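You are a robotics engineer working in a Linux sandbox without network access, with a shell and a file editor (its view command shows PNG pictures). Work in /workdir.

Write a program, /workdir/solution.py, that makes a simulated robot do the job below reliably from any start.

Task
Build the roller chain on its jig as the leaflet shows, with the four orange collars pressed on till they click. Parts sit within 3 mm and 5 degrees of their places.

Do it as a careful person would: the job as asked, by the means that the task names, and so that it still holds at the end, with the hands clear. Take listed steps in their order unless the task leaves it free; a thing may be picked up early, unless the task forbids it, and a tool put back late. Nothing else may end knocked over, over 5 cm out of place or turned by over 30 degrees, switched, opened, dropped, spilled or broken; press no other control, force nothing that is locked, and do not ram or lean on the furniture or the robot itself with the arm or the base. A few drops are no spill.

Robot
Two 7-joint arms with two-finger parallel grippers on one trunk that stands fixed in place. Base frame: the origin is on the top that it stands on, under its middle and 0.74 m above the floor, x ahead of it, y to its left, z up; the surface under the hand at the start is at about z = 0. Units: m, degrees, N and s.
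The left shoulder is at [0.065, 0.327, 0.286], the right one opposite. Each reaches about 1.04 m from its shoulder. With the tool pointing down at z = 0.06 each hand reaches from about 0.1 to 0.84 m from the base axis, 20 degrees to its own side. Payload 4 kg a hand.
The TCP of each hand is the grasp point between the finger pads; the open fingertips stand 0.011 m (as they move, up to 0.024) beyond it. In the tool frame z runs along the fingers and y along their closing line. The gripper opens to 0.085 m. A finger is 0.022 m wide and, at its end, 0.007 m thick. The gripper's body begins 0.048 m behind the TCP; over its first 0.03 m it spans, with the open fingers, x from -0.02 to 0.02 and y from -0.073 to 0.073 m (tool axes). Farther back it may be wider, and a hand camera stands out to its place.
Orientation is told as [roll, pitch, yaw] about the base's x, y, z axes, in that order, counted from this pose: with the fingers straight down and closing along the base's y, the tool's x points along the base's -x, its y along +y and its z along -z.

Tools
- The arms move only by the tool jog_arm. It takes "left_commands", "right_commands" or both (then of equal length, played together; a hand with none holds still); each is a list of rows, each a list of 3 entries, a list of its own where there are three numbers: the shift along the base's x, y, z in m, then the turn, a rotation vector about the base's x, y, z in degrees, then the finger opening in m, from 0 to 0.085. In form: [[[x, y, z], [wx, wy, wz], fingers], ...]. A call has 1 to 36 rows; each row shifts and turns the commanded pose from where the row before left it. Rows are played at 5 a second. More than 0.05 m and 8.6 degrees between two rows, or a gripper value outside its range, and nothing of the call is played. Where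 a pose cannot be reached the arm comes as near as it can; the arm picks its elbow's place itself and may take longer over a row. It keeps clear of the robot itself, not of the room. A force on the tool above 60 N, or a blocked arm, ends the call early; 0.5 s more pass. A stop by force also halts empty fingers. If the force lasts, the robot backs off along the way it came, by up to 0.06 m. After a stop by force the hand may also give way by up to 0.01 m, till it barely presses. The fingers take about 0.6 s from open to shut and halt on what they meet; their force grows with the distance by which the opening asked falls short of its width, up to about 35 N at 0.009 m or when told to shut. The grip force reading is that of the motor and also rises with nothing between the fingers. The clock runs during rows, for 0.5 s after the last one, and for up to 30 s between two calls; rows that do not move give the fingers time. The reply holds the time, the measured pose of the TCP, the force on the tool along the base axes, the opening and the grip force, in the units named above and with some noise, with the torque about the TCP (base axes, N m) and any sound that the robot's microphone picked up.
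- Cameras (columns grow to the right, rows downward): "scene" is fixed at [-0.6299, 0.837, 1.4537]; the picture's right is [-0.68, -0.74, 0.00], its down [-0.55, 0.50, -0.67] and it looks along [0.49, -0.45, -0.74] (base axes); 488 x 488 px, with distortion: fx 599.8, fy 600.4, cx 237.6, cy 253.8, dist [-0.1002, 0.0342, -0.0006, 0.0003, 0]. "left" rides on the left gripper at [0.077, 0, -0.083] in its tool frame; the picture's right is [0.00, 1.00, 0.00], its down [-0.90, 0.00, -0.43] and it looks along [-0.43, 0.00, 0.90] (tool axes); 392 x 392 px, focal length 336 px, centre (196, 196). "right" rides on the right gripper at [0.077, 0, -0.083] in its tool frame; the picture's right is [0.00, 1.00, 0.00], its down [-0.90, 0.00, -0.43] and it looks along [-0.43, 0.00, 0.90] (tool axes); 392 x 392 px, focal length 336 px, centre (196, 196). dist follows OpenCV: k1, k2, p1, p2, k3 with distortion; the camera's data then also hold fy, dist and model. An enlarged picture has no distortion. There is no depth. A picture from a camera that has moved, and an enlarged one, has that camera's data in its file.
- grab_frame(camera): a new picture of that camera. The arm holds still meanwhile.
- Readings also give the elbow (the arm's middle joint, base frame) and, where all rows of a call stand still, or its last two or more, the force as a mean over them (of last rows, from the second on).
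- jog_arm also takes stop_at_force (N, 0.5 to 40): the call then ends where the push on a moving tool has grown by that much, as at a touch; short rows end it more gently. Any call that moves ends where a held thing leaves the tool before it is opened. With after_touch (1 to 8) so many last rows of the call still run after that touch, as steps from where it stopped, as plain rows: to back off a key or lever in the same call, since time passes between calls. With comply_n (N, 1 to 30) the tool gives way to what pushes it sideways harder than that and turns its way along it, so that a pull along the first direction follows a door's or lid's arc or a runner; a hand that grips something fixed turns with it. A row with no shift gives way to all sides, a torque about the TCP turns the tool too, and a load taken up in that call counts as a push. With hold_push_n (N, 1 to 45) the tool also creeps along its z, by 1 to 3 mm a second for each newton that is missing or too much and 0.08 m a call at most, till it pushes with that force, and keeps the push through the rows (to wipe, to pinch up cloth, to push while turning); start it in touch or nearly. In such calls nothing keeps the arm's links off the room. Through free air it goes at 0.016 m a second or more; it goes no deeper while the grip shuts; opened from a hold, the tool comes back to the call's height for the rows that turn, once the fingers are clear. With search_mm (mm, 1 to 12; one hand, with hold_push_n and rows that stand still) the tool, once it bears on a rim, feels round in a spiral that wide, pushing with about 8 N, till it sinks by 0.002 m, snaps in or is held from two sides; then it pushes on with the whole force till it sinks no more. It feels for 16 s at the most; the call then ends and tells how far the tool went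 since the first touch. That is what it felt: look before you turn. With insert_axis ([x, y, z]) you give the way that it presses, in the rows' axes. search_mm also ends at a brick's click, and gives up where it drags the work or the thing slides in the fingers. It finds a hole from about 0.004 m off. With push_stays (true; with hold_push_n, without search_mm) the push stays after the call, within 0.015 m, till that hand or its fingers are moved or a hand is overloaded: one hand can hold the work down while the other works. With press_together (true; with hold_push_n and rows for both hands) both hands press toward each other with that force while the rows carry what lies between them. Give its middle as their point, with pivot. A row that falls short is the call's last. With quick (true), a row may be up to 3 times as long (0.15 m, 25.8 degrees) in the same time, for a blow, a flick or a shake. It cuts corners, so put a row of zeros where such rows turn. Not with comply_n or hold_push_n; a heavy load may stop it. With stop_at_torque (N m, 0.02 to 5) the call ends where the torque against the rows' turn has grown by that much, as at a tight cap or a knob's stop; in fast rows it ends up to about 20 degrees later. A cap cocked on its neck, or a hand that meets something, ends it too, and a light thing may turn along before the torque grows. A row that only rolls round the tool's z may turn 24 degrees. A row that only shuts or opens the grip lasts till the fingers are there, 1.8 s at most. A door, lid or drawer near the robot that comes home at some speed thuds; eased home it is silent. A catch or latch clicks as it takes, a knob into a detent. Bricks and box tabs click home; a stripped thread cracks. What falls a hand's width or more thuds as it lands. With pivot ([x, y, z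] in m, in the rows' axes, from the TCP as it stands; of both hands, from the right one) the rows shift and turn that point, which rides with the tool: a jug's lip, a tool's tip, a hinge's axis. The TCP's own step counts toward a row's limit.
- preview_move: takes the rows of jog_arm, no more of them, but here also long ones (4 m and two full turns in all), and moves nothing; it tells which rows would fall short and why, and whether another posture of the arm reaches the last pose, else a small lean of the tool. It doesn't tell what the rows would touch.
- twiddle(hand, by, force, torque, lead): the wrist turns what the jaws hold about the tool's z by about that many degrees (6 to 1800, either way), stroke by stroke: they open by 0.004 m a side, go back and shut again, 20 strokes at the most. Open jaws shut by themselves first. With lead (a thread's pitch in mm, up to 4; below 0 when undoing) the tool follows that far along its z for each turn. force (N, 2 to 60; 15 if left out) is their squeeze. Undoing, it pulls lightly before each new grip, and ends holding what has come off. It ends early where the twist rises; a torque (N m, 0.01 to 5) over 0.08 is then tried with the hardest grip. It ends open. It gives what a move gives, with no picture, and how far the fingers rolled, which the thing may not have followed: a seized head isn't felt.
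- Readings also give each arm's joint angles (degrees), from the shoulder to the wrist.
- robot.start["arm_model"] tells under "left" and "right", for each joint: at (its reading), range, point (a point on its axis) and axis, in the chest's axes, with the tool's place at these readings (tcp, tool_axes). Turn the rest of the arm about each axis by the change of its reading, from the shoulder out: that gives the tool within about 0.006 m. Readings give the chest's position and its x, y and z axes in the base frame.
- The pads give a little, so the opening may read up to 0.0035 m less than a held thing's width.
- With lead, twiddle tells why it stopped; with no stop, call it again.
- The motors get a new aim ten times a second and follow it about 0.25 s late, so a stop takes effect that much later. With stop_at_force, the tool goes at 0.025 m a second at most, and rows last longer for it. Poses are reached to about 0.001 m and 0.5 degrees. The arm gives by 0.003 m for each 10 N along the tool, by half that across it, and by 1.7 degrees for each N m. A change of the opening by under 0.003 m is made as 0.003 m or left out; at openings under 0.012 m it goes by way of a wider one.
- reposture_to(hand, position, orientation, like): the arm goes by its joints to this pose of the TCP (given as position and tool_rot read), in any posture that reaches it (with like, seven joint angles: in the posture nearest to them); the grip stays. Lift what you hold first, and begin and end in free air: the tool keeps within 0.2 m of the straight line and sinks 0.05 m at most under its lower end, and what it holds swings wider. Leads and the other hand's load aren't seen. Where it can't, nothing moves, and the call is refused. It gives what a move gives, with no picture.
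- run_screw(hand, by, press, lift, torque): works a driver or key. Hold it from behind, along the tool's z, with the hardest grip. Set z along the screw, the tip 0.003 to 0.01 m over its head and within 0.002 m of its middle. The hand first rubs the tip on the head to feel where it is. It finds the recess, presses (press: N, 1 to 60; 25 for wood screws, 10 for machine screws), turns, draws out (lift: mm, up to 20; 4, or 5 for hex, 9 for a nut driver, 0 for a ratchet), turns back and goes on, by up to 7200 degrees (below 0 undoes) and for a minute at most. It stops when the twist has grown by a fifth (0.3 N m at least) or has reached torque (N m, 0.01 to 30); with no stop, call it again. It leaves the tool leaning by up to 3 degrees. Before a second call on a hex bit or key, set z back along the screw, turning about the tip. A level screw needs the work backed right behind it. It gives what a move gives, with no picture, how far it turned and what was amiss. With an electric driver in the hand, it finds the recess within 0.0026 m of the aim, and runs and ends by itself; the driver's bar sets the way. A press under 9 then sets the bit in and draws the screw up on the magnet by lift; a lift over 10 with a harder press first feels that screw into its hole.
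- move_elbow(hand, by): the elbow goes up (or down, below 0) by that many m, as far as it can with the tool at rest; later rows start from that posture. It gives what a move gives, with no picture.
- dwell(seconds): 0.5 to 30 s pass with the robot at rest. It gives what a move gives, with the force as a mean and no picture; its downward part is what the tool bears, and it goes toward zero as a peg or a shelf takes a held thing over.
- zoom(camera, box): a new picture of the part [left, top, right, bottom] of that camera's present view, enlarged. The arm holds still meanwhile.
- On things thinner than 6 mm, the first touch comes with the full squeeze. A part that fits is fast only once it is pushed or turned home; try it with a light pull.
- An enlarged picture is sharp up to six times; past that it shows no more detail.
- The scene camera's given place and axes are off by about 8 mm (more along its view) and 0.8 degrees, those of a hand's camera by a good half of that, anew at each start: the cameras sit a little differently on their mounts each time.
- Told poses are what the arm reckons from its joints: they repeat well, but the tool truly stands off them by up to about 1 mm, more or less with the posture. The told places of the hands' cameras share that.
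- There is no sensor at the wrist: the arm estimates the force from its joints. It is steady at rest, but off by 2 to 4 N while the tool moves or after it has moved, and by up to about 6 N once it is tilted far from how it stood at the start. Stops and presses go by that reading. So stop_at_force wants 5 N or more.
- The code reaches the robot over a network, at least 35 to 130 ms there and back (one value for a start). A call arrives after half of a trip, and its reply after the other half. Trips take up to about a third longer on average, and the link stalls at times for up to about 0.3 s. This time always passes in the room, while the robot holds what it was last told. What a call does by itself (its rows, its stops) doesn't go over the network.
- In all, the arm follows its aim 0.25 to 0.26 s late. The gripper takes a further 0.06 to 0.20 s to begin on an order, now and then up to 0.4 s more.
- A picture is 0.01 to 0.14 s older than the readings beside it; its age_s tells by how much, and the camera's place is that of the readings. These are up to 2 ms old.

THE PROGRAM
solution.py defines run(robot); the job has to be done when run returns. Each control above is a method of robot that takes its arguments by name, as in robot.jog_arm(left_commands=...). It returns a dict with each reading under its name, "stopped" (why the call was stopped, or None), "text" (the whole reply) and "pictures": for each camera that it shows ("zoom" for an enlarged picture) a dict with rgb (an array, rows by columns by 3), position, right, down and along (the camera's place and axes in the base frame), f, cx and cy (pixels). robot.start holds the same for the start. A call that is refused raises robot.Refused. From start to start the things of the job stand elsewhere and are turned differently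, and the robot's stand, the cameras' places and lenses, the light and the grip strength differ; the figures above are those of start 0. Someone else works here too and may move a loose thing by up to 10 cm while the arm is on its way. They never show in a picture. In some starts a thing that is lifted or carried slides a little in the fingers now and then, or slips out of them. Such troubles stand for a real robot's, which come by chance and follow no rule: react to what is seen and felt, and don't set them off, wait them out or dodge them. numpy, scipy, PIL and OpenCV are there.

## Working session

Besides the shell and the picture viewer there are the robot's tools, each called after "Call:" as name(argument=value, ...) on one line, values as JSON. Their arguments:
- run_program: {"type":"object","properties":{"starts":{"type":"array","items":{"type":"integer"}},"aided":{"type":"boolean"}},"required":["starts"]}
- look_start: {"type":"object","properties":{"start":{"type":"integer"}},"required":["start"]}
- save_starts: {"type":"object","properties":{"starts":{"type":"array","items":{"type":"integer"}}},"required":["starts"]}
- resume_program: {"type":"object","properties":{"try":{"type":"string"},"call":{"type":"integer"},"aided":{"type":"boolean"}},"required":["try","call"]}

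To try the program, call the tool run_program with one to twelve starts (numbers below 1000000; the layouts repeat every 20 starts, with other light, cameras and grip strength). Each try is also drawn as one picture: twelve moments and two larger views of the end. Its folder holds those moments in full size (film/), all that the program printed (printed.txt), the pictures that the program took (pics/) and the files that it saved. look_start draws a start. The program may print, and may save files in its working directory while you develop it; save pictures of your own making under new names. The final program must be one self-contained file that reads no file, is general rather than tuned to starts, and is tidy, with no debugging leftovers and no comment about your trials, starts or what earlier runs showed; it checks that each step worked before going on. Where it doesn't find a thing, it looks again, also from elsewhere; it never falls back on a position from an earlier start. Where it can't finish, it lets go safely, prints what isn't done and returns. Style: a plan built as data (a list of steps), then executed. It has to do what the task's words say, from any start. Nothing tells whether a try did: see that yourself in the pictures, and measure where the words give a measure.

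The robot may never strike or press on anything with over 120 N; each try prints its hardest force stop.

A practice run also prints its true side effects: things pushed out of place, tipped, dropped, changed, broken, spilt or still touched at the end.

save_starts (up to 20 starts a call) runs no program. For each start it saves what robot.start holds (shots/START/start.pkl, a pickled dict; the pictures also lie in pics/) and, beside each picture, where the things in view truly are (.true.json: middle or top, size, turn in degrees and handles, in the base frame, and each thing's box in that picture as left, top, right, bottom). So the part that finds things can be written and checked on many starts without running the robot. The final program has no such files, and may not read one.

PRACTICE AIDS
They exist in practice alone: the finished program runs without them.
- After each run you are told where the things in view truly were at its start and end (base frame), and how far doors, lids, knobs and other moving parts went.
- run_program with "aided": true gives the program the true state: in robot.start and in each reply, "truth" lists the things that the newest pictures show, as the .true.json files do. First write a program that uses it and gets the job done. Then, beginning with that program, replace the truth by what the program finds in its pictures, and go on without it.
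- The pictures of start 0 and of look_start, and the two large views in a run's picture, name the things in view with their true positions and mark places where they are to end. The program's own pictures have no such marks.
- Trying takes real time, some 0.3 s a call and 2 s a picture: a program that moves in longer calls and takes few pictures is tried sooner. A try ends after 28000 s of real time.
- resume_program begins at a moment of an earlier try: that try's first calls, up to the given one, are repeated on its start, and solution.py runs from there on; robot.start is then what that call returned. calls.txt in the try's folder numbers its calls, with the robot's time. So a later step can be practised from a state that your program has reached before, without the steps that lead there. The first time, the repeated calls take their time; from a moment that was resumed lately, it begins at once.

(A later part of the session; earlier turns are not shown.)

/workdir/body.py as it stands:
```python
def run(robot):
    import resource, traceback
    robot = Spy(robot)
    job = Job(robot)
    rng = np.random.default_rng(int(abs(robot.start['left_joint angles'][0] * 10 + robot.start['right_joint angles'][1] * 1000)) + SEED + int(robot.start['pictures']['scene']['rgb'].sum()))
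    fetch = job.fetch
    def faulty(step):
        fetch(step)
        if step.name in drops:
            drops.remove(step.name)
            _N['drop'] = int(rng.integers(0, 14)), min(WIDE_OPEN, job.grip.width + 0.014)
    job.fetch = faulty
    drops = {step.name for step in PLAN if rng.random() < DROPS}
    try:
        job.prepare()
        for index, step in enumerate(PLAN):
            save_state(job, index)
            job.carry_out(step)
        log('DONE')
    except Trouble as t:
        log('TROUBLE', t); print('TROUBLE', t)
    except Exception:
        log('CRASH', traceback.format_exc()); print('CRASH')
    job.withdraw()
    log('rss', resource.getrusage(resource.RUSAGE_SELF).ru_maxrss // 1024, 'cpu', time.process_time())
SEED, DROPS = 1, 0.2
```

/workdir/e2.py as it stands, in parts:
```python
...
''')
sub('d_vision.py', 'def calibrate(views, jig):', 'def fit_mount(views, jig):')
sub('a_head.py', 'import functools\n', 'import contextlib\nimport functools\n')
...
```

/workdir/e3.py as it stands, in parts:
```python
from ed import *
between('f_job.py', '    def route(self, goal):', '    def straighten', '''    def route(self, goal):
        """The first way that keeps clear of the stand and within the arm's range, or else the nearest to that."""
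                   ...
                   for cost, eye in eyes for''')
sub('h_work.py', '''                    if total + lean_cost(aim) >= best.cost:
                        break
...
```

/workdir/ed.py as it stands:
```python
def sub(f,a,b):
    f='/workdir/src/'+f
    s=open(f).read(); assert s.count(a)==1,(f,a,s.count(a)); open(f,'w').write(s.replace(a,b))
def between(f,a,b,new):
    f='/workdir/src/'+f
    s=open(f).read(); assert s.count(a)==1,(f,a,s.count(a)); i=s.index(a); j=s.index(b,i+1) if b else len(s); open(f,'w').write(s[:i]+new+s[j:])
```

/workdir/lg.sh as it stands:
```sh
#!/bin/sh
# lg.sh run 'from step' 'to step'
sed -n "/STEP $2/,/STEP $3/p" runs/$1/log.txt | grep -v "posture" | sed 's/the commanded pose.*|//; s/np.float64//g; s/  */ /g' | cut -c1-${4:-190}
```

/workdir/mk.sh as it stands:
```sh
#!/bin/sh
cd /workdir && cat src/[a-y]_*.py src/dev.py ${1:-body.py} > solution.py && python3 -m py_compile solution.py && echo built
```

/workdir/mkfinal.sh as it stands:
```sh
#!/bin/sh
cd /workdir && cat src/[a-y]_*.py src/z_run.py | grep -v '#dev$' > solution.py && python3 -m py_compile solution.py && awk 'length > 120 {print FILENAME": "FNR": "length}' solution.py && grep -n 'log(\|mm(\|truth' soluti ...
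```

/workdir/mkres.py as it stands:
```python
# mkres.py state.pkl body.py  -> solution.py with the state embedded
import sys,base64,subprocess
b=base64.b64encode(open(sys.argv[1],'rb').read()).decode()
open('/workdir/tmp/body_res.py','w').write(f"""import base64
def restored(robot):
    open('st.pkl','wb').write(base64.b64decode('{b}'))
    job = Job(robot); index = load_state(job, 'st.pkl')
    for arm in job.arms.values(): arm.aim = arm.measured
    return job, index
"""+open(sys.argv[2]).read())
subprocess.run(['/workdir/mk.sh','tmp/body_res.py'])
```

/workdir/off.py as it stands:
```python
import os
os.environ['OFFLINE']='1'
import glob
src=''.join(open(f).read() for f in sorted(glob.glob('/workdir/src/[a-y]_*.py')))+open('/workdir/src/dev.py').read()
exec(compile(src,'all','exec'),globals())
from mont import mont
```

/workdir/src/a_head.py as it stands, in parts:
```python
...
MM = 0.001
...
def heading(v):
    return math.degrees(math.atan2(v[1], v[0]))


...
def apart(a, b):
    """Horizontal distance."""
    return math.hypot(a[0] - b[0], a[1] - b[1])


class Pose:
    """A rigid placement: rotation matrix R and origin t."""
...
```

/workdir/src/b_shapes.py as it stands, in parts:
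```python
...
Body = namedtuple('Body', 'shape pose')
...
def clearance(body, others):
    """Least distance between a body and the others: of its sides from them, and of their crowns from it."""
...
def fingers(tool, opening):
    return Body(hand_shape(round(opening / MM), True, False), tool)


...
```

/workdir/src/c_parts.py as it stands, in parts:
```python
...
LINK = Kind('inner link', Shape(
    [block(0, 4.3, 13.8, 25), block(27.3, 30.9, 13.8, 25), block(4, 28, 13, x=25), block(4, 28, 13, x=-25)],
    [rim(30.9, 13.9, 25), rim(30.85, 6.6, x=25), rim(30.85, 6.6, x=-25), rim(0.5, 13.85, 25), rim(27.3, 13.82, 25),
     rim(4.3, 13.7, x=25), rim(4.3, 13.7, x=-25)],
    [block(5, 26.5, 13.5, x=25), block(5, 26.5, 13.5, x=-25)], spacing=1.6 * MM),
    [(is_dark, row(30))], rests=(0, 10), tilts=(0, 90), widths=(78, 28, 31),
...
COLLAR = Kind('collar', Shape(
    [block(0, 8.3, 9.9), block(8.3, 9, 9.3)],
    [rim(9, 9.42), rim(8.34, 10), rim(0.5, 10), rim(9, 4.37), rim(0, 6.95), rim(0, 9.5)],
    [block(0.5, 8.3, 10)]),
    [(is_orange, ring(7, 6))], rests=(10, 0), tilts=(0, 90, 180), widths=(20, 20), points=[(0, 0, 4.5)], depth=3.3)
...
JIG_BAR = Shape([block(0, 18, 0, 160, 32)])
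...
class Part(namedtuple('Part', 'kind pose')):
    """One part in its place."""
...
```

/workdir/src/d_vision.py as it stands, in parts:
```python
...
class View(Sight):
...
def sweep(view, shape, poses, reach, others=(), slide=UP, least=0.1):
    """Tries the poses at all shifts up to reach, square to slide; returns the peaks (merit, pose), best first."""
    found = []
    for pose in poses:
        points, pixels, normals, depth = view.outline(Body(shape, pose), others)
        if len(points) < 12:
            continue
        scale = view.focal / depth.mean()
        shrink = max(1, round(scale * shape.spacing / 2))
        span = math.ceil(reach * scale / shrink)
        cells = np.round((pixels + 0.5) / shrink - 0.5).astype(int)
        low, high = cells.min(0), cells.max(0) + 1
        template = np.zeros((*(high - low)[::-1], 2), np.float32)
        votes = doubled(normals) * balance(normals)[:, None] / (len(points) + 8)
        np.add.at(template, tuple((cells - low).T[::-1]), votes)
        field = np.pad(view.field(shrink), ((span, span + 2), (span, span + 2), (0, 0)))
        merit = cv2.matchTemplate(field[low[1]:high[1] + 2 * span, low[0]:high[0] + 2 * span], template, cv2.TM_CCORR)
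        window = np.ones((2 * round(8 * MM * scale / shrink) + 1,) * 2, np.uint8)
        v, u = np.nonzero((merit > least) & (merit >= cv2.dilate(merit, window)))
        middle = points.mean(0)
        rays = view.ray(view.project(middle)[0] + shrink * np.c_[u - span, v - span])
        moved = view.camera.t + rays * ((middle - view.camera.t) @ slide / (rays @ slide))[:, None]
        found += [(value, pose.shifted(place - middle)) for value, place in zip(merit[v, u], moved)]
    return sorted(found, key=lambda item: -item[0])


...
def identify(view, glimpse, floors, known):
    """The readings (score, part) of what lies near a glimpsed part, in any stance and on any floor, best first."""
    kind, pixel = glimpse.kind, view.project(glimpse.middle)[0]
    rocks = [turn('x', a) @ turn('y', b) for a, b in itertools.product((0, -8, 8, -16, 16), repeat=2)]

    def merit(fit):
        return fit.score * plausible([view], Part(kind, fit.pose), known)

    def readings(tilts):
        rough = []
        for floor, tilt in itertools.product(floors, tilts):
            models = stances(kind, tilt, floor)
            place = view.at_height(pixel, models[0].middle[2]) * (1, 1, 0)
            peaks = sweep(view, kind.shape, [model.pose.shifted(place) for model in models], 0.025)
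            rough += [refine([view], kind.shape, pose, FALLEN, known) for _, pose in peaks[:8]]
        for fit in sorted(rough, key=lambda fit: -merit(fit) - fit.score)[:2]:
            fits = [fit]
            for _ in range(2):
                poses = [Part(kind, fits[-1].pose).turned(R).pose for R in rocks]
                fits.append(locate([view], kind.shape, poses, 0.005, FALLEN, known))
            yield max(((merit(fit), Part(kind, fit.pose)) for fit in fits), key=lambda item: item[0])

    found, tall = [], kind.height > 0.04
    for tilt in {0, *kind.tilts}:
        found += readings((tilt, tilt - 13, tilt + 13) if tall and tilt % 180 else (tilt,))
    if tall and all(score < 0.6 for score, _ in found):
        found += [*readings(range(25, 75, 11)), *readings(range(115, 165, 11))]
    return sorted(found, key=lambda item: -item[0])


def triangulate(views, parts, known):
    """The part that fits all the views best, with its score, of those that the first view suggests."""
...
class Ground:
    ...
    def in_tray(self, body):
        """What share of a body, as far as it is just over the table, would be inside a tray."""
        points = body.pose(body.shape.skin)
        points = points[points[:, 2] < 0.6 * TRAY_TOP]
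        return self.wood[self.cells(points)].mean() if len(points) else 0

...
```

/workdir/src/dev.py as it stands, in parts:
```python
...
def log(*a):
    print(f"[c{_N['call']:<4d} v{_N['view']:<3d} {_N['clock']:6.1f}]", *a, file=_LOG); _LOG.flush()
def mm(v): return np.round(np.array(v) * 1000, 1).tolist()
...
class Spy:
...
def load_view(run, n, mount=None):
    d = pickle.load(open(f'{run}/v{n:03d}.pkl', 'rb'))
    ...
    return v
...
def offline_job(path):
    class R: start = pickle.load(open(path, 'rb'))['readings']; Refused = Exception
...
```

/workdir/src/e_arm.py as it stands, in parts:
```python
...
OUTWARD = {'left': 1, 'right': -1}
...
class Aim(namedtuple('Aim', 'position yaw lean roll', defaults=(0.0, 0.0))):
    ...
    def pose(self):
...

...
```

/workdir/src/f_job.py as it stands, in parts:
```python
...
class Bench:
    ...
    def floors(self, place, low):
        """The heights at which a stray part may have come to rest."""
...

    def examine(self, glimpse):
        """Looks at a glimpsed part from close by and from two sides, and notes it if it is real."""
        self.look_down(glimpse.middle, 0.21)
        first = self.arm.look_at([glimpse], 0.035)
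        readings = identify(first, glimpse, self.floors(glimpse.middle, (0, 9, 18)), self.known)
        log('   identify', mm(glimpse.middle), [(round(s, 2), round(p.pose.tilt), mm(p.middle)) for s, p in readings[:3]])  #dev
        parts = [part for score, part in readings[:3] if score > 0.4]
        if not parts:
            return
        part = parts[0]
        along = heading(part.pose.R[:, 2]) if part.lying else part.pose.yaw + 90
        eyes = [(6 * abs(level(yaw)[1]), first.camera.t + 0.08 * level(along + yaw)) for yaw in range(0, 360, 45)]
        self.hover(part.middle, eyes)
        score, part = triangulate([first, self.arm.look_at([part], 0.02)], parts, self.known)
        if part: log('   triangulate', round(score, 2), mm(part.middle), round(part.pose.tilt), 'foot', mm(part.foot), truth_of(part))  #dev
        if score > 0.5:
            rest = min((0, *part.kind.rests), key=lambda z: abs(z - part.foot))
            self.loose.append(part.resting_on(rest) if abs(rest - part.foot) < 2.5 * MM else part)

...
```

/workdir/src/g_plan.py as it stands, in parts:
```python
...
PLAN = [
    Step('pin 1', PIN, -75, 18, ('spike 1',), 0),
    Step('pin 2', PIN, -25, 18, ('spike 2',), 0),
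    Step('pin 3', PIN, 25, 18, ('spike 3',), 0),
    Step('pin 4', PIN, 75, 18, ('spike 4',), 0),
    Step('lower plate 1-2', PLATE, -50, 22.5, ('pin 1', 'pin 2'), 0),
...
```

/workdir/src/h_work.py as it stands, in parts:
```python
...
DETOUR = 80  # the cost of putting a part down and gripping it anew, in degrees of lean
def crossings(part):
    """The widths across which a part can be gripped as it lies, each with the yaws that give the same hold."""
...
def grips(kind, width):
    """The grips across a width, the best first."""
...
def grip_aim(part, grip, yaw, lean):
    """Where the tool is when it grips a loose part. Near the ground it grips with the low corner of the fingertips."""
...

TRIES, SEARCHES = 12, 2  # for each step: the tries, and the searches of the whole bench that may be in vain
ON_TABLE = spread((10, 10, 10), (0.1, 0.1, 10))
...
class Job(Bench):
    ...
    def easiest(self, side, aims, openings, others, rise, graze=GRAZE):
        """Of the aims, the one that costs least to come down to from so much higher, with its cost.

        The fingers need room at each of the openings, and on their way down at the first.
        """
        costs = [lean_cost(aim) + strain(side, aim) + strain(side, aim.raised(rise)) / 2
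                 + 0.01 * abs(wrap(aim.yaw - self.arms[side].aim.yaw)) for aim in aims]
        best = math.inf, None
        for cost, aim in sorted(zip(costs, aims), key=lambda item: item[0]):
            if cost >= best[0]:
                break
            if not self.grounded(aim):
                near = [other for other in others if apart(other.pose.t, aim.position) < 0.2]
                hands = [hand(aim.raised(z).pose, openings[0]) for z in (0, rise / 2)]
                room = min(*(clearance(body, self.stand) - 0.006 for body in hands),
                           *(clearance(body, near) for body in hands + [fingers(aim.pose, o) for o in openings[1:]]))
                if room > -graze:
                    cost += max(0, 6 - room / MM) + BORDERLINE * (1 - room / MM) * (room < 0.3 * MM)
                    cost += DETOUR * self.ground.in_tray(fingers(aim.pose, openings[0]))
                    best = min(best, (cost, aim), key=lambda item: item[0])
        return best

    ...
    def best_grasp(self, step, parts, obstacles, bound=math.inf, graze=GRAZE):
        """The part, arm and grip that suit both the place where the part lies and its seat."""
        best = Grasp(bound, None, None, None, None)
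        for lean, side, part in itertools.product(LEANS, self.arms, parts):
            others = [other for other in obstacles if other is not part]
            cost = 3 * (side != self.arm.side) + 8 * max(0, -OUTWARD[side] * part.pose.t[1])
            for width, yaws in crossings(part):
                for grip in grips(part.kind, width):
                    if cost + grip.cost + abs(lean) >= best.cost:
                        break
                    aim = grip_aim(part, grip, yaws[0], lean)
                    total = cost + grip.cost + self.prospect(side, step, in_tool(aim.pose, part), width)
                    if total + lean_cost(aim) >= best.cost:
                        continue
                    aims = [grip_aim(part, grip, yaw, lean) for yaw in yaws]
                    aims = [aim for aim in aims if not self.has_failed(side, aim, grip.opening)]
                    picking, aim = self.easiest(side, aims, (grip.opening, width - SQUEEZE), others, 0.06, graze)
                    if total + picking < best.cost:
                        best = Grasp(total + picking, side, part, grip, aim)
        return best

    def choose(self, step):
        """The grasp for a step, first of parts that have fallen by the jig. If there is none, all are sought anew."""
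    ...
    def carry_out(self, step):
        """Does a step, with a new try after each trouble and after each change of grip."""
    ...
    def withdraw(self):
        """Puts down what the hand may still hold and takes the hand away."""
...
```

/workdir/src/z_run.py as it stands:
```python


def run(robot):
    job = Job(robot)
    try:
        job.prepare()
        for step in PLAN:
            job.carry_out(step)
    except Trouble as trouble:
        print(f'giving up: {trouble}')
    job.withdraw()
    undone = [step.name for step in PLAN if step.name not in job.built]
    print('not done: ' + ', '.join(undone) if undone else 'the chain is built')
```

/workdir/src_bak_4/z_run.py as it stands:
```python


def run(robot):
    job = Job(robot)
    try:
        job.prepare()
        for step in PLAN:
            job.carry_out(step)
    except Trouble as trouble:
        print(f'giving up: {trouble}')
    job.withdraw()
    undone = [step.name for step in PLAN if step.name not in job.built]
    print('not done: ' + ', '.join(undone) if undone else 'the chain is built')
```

```bash
cd /workdir && rm -rf src_bak_5 && cp -r src src_bak_5 && python3 - <<'E'
from ed import *
sub('d_vision.py', """    found, tall = [], kind.height > 0.04
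    for tilt in {0, *kind.tilts}:
        found += readings((tilt, tilt - 13, tilt + 13) if tall and tilt % 180 else (tilt,))
    if tall and all(score < 0.6 for score, _ in found):
""", """    found = []
    for tilt in {0, *kind.tilts}:
        found += readings((tilt, tilt - 13, tilt + 13) if kind.height > 0.04 and tilt % 180 else (tilt,))
    if all(score < 0.68 for score, _ in found):
""")
sub('h_work.py', """                    cost += DETOUR * self.ground.in_tray(fingers(aim.pose, openings[0]))
""", """                    cost += DETOUR * min(2, 8 * self.ground.in_tray(fingers(aim.pose, openings[0])))
""")
sub('h_work.py', """            cost = 3 * (side != self.arm.side) + 8 * max(0, -OUTWARD[side] * part.pose.t[1])
            for width, yaws in crossings(part):
""", """            failed = [grasp.grip.width for grasp in self.tried if apart(grasp.part.middle, part.middle) < 0.02]
            for width, yaws in crossings(part):
                cost = 3 * (side != self.arm.side) + 8 * max(0, -OUTWARD[side] * part.pose.t[1])
                cost += DETOUR / 3 * failed.count(width)
""")
sub('h_work.py', "TRIES, SEARCHES = 12, 2", "TRIES, SEARCHES = 16, 2")
sub('f_job.py', """        if score > 0.5:
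            rest =""", """        if score > 0.5 and clearance(part, [Body(JIG_BAR, self.jig)]) > -4 * MM:
            rest =""")
E
cat > t36.py <<'E'
from off import *
import time
job, idx = offline_job('runs/028_start63/state_277.pkl')
job.loose = [p for p in job.loose if apart(p.middle, (0.255, 0.289)) > 0.01]
for a, b in ((106, 107), (112, 113), (119, 120), (141, 142)):
    v1, v2 = load_view('runs/028_start63', a), load_view('runs/028_start63', b)
    g = Part(COLLAR, Pose((0.2285, 0.1138, 0.0145)))
    t = time.time()
    r = identify(v1, g, job.floors(g.middle, (0, 9, 18)), job.known)
    print([(round(s, 2), round(p.pose.tilt), mm(p.middle)) for s, p in r[:4]], time.time() - t)
    s, p = triangulate([v1, v2], [p for s, p in r[:3] if s > 0.4], job.known)
    print('  ', round(s, 2), round(p.pose.tilt), mm(p.middle), mm(p.foot), heading(p.pose.R[:, 2]), mm(clearance(p, [Body(JIG_BAR, job.jig)])))
job.loose = [q for q in job.loose if q.kind is not COLLAR] + [p]
g = job.choose(PLAN[idx]); print(g.cost, g.side, g.aim, g.grip)
E
python3 t36.py
```

```text
[(np.float64(0.76), 137, [228.3, 116.0, 11.9]), (np.float64(0.76), 137, [228.3, 116.1, 11.1]), (np.float64(0.68), 42, [228.2, 116.1, 9.9]), (np.float64(0.68), 42, [228.2, 116.1, 9.9])] 37.65289282798767
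   0.8 137 [228.2, 116.1, 11.4] 1.9 6.8843101109482445 -0.5
[(np.float64(0.75), 137, [228.0, 116.2, 11.4]), (np.float64(0.75), 137, [228.0, 116.2, 11.6]), (np.float64(0.68), 42, [227.8, 116.3, 10.2]), (np.float64(0.68), 42, [227.8, 116.3, 10.5])] 37.74904727935791
   0.71 138 [228.1, 116.2, 11.1] 1.7 7.4670021881116275 -0.4
[(np.float64(0.76), 137, [228.1, 116.4, 11.4]), (np.float64(0.76), 137, [228.1, 116.4, 11.8]), (np.float64(0.69), 42, [228.0, 116.4, 10.2]), (np.float64(0.69), 42, [228.0, 116.4, 10.2])] 39.56819295883179
   0.72 137 [228.1, 116.6, 11.2] 1.7 7.785416364897315 -0.4
[(np.float64(0.76), 137, [227.8, 116.5, 10.8]), (np.float64(0.76), 137, [227.8, 116.4, 10.6]), (np.float64(0.67), 42, [227.7, 116.4, 9.7]), (np.float64(0.67), 42, [227.7, 116.4, 9.6])] 37.51031136512756
   0.79 137 [227.7, 116.4, 10.2] 0.6 7.032710842333892 -0.1
247.68661800114836 right <[221.8, 115.7, 30.7] y-173.0 l0.0 r0.0> Grip(cost=np.int64(30), point=array([0.    , 0.    , 0.0045]), width=np.float64(0.02), opening=np.float64(0.041999999999999996), aside=-0.006)
```

```bash
cd /workdir && cat > body_exp.py <<'E'
def run(robot):
    import traceback
    robot = Spy(robot)
    job, index = restored(robot)
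    job.loose = [p for p in job.loose if apart(p.middle, (0.255, 0.289)) > 0.01]
    job.arm = job.arms['right']
    try:
        for step in PLAN[index:index + 1]:
            job.carry_out(step)
        log('DONE')
    except Trouble as t: log('TROUBLE', t)
    except Exception: log('CRASH', traceback.format_exc())
    job.withdraw()
E
python3 mkres.py runs/028_start63/state_277.pkl body_exp.py
```

```text
built
```

Call:
resume_program(try="028_start63", call=289, aided=true)

```text
start 63: the program ran to its end; ended at 875 s after 49 calls; force stops 0; side effects: none; picture: runs/029_start63/film.png
truly, at the start (base frame, m): chain jig middle [0.27, 0.02, 0.019], turned -90.0 degrees; chain pin middle [0.245, 0.454, 0.034], turned -67.0 degrees; chain pin middle [0.265, 0.406, 0.034], turned 3.0 degrees; chain pin middle [0.285, 0.358, 0.034], turned 73.0 degrees; chain pin middle [0.305, 0.31, 0.034], turned 143.0 degrees; carrier peg middle [0.317, 0.437, 0.04], turned 113.0 degrees; carrier peg middle [0.344, 0.373, 0.04], turned 113.0 degrees; outer plate middle [0.184, -0.226, 0.022], turned -101.0 degrees; outer plate middle [0.163, -0.336, 0.022], turned -101.0 degrees; outer plate middle [0.243, -0.237, 0.022], turned -101.0 degrees; outer plate middle [0.222, -0.347, 0.022], turned -101.0 degrees; inner link middle [0.357, -0.225, 0.015], turned -106.0 degrees; inner link middle [0.522, -0.23, 0.015], turned -73.0 degrees; inner link middle [0.395, -0.342, 0.015], turned -60.0 degrees; snap collar middle [0.194, 0.432, 0.015], turned 113.0 degrees; snap collar middle [0.214, 0.384, 0.015], turned 113.0 degrees
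truly, at the end (base frame, m): chain jig middle [0.27, 0.02, 0.019], turned -90.0 degrees; chain pin middle [0.27, -0.005, 0.042], turned 72.0 degrees; chain pin middle [0.27, -0.055, 0.042], turned 139.0 degrees; carrier peg middle [0.317, 0.437, 0.04], turned 113.0 degrees; carrier peg middle [0.344, 0.373, 0.04], turned 113.0 degrees; outer plate middle [0.27, 0.07, 0.025], turned -90.0 degrees; outer plate middle [0.27, 0.07, 0.059], turned -90.0 degrees; outer plate middle [0.27, -0.03, 0.025], turned -90.0 degrees; outer plate middle [0.27, -0.03, 0.059], turned -90.0 degrees; inner link middle [0.27, 0.12, 0.042], turned -90.0 degrees; inner link middle [0.27, -0.08, 0.042], turned -90.0 degrees; inner link middle [0.27, 0.02, 0.042], turned -90.0 degrees; snap collar middle [0.194, 0.432, 0.015], turned 113.0 degrees; snap collar middle [0.214, 0.385, 0.015], turned 113.0 degrees; snap collar middle [0.27, -0.055, 0.067], turned 113.0 degrees; setting ring middle [0.37, -0.605, 0.009], turned -115.0 degrees
```

```bash
cd /workdir && ./lg.sh 029_start63 'collar 1' 'xxx' 220
```

```text
[c0 v0 0.0] STEP collar 1 1
[c5 v4 691.0] search collar [([228.7, 113.9, 18.3], 169)] 9
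[c7 v4 704.4] ELBOW <[245.3, 83.9, 119.7] y-60.1 l25.6 r0.1> [ 36. 31. -19. 114. -30. 30. 94.] [0.236, -0.2081, 0.6481]
[c9 v5 705.6] identify [228.7, 113.9, 18.3] [((0.77), 137, [228.2, 116.1, 11.3]), ((0.77), 137, [228.2, 116.1, 11.4]), ((0.68), 42, [228.1, 116.1, 10.1])]
[c11 v6 737.2] triangulate 0.78 [228.2, 116.1, 10.6] 137 foot 1.0 err[14.2, -268.9, -4.4] tilt 0
[c11 v6 737.2] grasp 248.4 right <[222.3, 115.4, 30.1] y-172.8 l0.0 r0.0> tilt 137 [0.0, 0.0, 4.5] 20.0 42.0 59
[c13 v7 758.5] pinpoint [228.0, 116.6, 11.1] tilt 137 0.78 err[14.0, -268.4, -3.9] tilt 0
[c15 v8 760.6] pinpoint [228.1, 116.6, 11.3] tilt 137 0.8 err[14.1, -268.4, -3.7] tilt 0
[c16 v8 763.6] at [-0.0, -0.1, 0.1] [222.1, 115.9, 31.9]
[c17 v8 765.2] gripped 19.4 32.8 [-0.3, -0.3, 2.8]
[c18 v8 767.4] seating inf None
[c19 v9 767.4] held 0.76 151 moved [0.2, 0.1, -0.2] [-0. 0.1 0. ] blend 0.0 err[14.1, -268.9, 24.6] tilt 0
[c19 v9 767.4] clearing 153.7 <[423.7, 119.4, 25.3] y150.0 l44.0 r0.0> 108 tilt 92 76
[c21 v9 790.9] ELBOW <[423.6, 119.7, 109.0] y149.7 l43.7 r-0.2> [ 81. 55. 18. 76. 32. 64. -118.] [0.118, 0.0101, 0.527]
[c24 v9 797.3] put [-0.1, 0.5, -0.0] err[225.9, -274.5, 0.0] tilt 0
[c28 v10 803.0] identify [439.9, 110.5, 15.0] [((0.59), 97, [440.2, 108.8, 10.3]), ((0.59), 97, [440.2, 108.8, 10.2]), ((0.59), 83, [440.1, 108.8, 11.7])]
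[c30 v11 824.3] triangulate 0.67 [440.2, 108.8, 10.9] 97 foot 0.6 err[226.2, -276.2, -4.1] tilt 0
[c30 v11 824.3] grasp 15.1 right <[235.7, 336.7, 35.9] y-180.0 l0.0 r0.0> tilt 0 [0.0, 0.0, 4.5] 20.0 42.0 112
[c32 v12 843.2] pinpoint [234.5, 336.9, 11.0] 0.1 0.91 err[20.5, -48.1, 0.5] tilt 0
[c34 v13 845.3] pinpoint [234.7, 336.9, 11.5] 0.1 0.82 err[20.7, -48.1, 1.0] tilt 0
[c35 v13 848.2] at [-0.4, -0.1, 0.3] [234.2, 336.9, 35.9]
[c36 v13 849.8] gripped 18.4 32.5 [0.2, -0.5, 4.4]
[c37 v13 852.0] seating 3.7 <[269.8, -55.2, 88.6] y-179.8 l-0.0 r0.1>
[c39 v14 857.1] held 0.78 127 moved [-0.0, 0.0, 0.4] [ 0.3 0.6 -0. ] blend 0.0 err[26.1, -440.0, 73.2] tilt 0
[c40 v15 857.1] support pin 1 0.84 104 [-74.6, 0.0, 66.2] 0.3
[c42 v16 859.6] held 0.74 126 moved [0.1, -0.0, 0.1] [-0.1 0.2 0. ] blend 0.3 err[55.5, -439.5, 63.9] tilt 0
[c43 v16 861.7] start [-0.1, 0.1, 6.7] [-0.1, 0.2, 2.3]
[c44 v16 866.5] > jog_arm stopped in row 21 (right hand): the force on the tool changed by as much as was asked; heard: snap [269.9, -54.5, 89.8]
[c44 v16 866.5] end [0.5, 0.0, 0.7] [-0.2, -0.4, 3.6] [-0.3, 0.03, 0.18] 18.4 True
[c48 v17 871.1] inspect 0.77 159 [0.4, 0.1, 1.0] 0.6 0.0 err[55.5, -439.5, 51.9] tilt 0
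[c48 v17 871.1] DONE
```

```bash
cd /workdir && cat t33.py; cat > t37.py <<'E'
# share of the fingers in a tray for the grasps of saved states
from off import *
import re
for run in sorted(glob.glob('runs/028_start*')):
    out = []
    for f in sorted(glob.glob(run + '/state_*.pkl'), key=lambda f: int(re.findall(r'_(\d+)\.pkl', f)[0])):
        job, idx = offline_job(f)
        if idx != 6: continue
        for p in job.loose:
            if p.kind is LINK:
                g = grips(LINK, LINK.widths[1])[0]
                out.append([round(float(job.ground.in_tray(fingers(grip_aim(p, g, p.pose.yaw, l).pose, g.opening))), 2) for l in (0, 20)])
    print(run, out)
E
python3 t37.py; ./mkfinal.sh
```

```text
from off import *
import re
for run in sys.argv[1:]:
    txt=open(run+'/log.txt').read()
    out=[]
    for f in sorted(glob.glob(run+'/state_*.pkl'),key=lambda f:int(re.search(r'state_(\d+)',f)[1])):
        job,index=offline_job(f); step=PLAN[index]
        if step.kind is PIN: continue
        m=re.search(r'STEP '+step.name+r' .*?grasp ([\d.]+) (\w)\w+ <.*? l(\S+)',txt,re.S)
        t0=time.time()
        try:
            g=job.choose(step); s=f'{g.cost:.0f}{g.side[0]}{g.aim.lean:+.0f}'
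        except Trouble: g=None; s='none'
        if g is None or abs(g.cost-float(m[1]))>3: out.append(f'{step.name}: {m[1]}{m[2]}{float(m[3]):+.0f} -> {s} ({time.time()-t0:.0f}s)')
    print(run[-2:],' | '.join(out),flush=True)
runs/028_start61 [[0.0, 0.0], [0.0, 0.0], [0.0, 0.0]]
runs/028_start63 [[0.0, 0.0], [0.0, 0.0], [0.0, 0.0]]
runs/028_start66 [[0.0, 0.0], [0.0, 0.0], [0.0, 0.0]]
runs/028_start67 [[0.0, 0.0], [0.0, 0.0], [0.0, 0.0]]
runs/028_start68 [[0.0, 0.0], [0.0, 0.0], [0.0, 0.0]]
runs/028_start70 [[0.0, 0.0], [0.0, 0.0], [0.0, 0.0]]
runs/028_start71 [[0.0, 0.0], [0.0, 0.0], [0.0, 0.0]]
runs/028_start78 [[0.0, 0.0], [0.0, 0.0], [0.0, 0.0]]
1968 solution.py
built final
```

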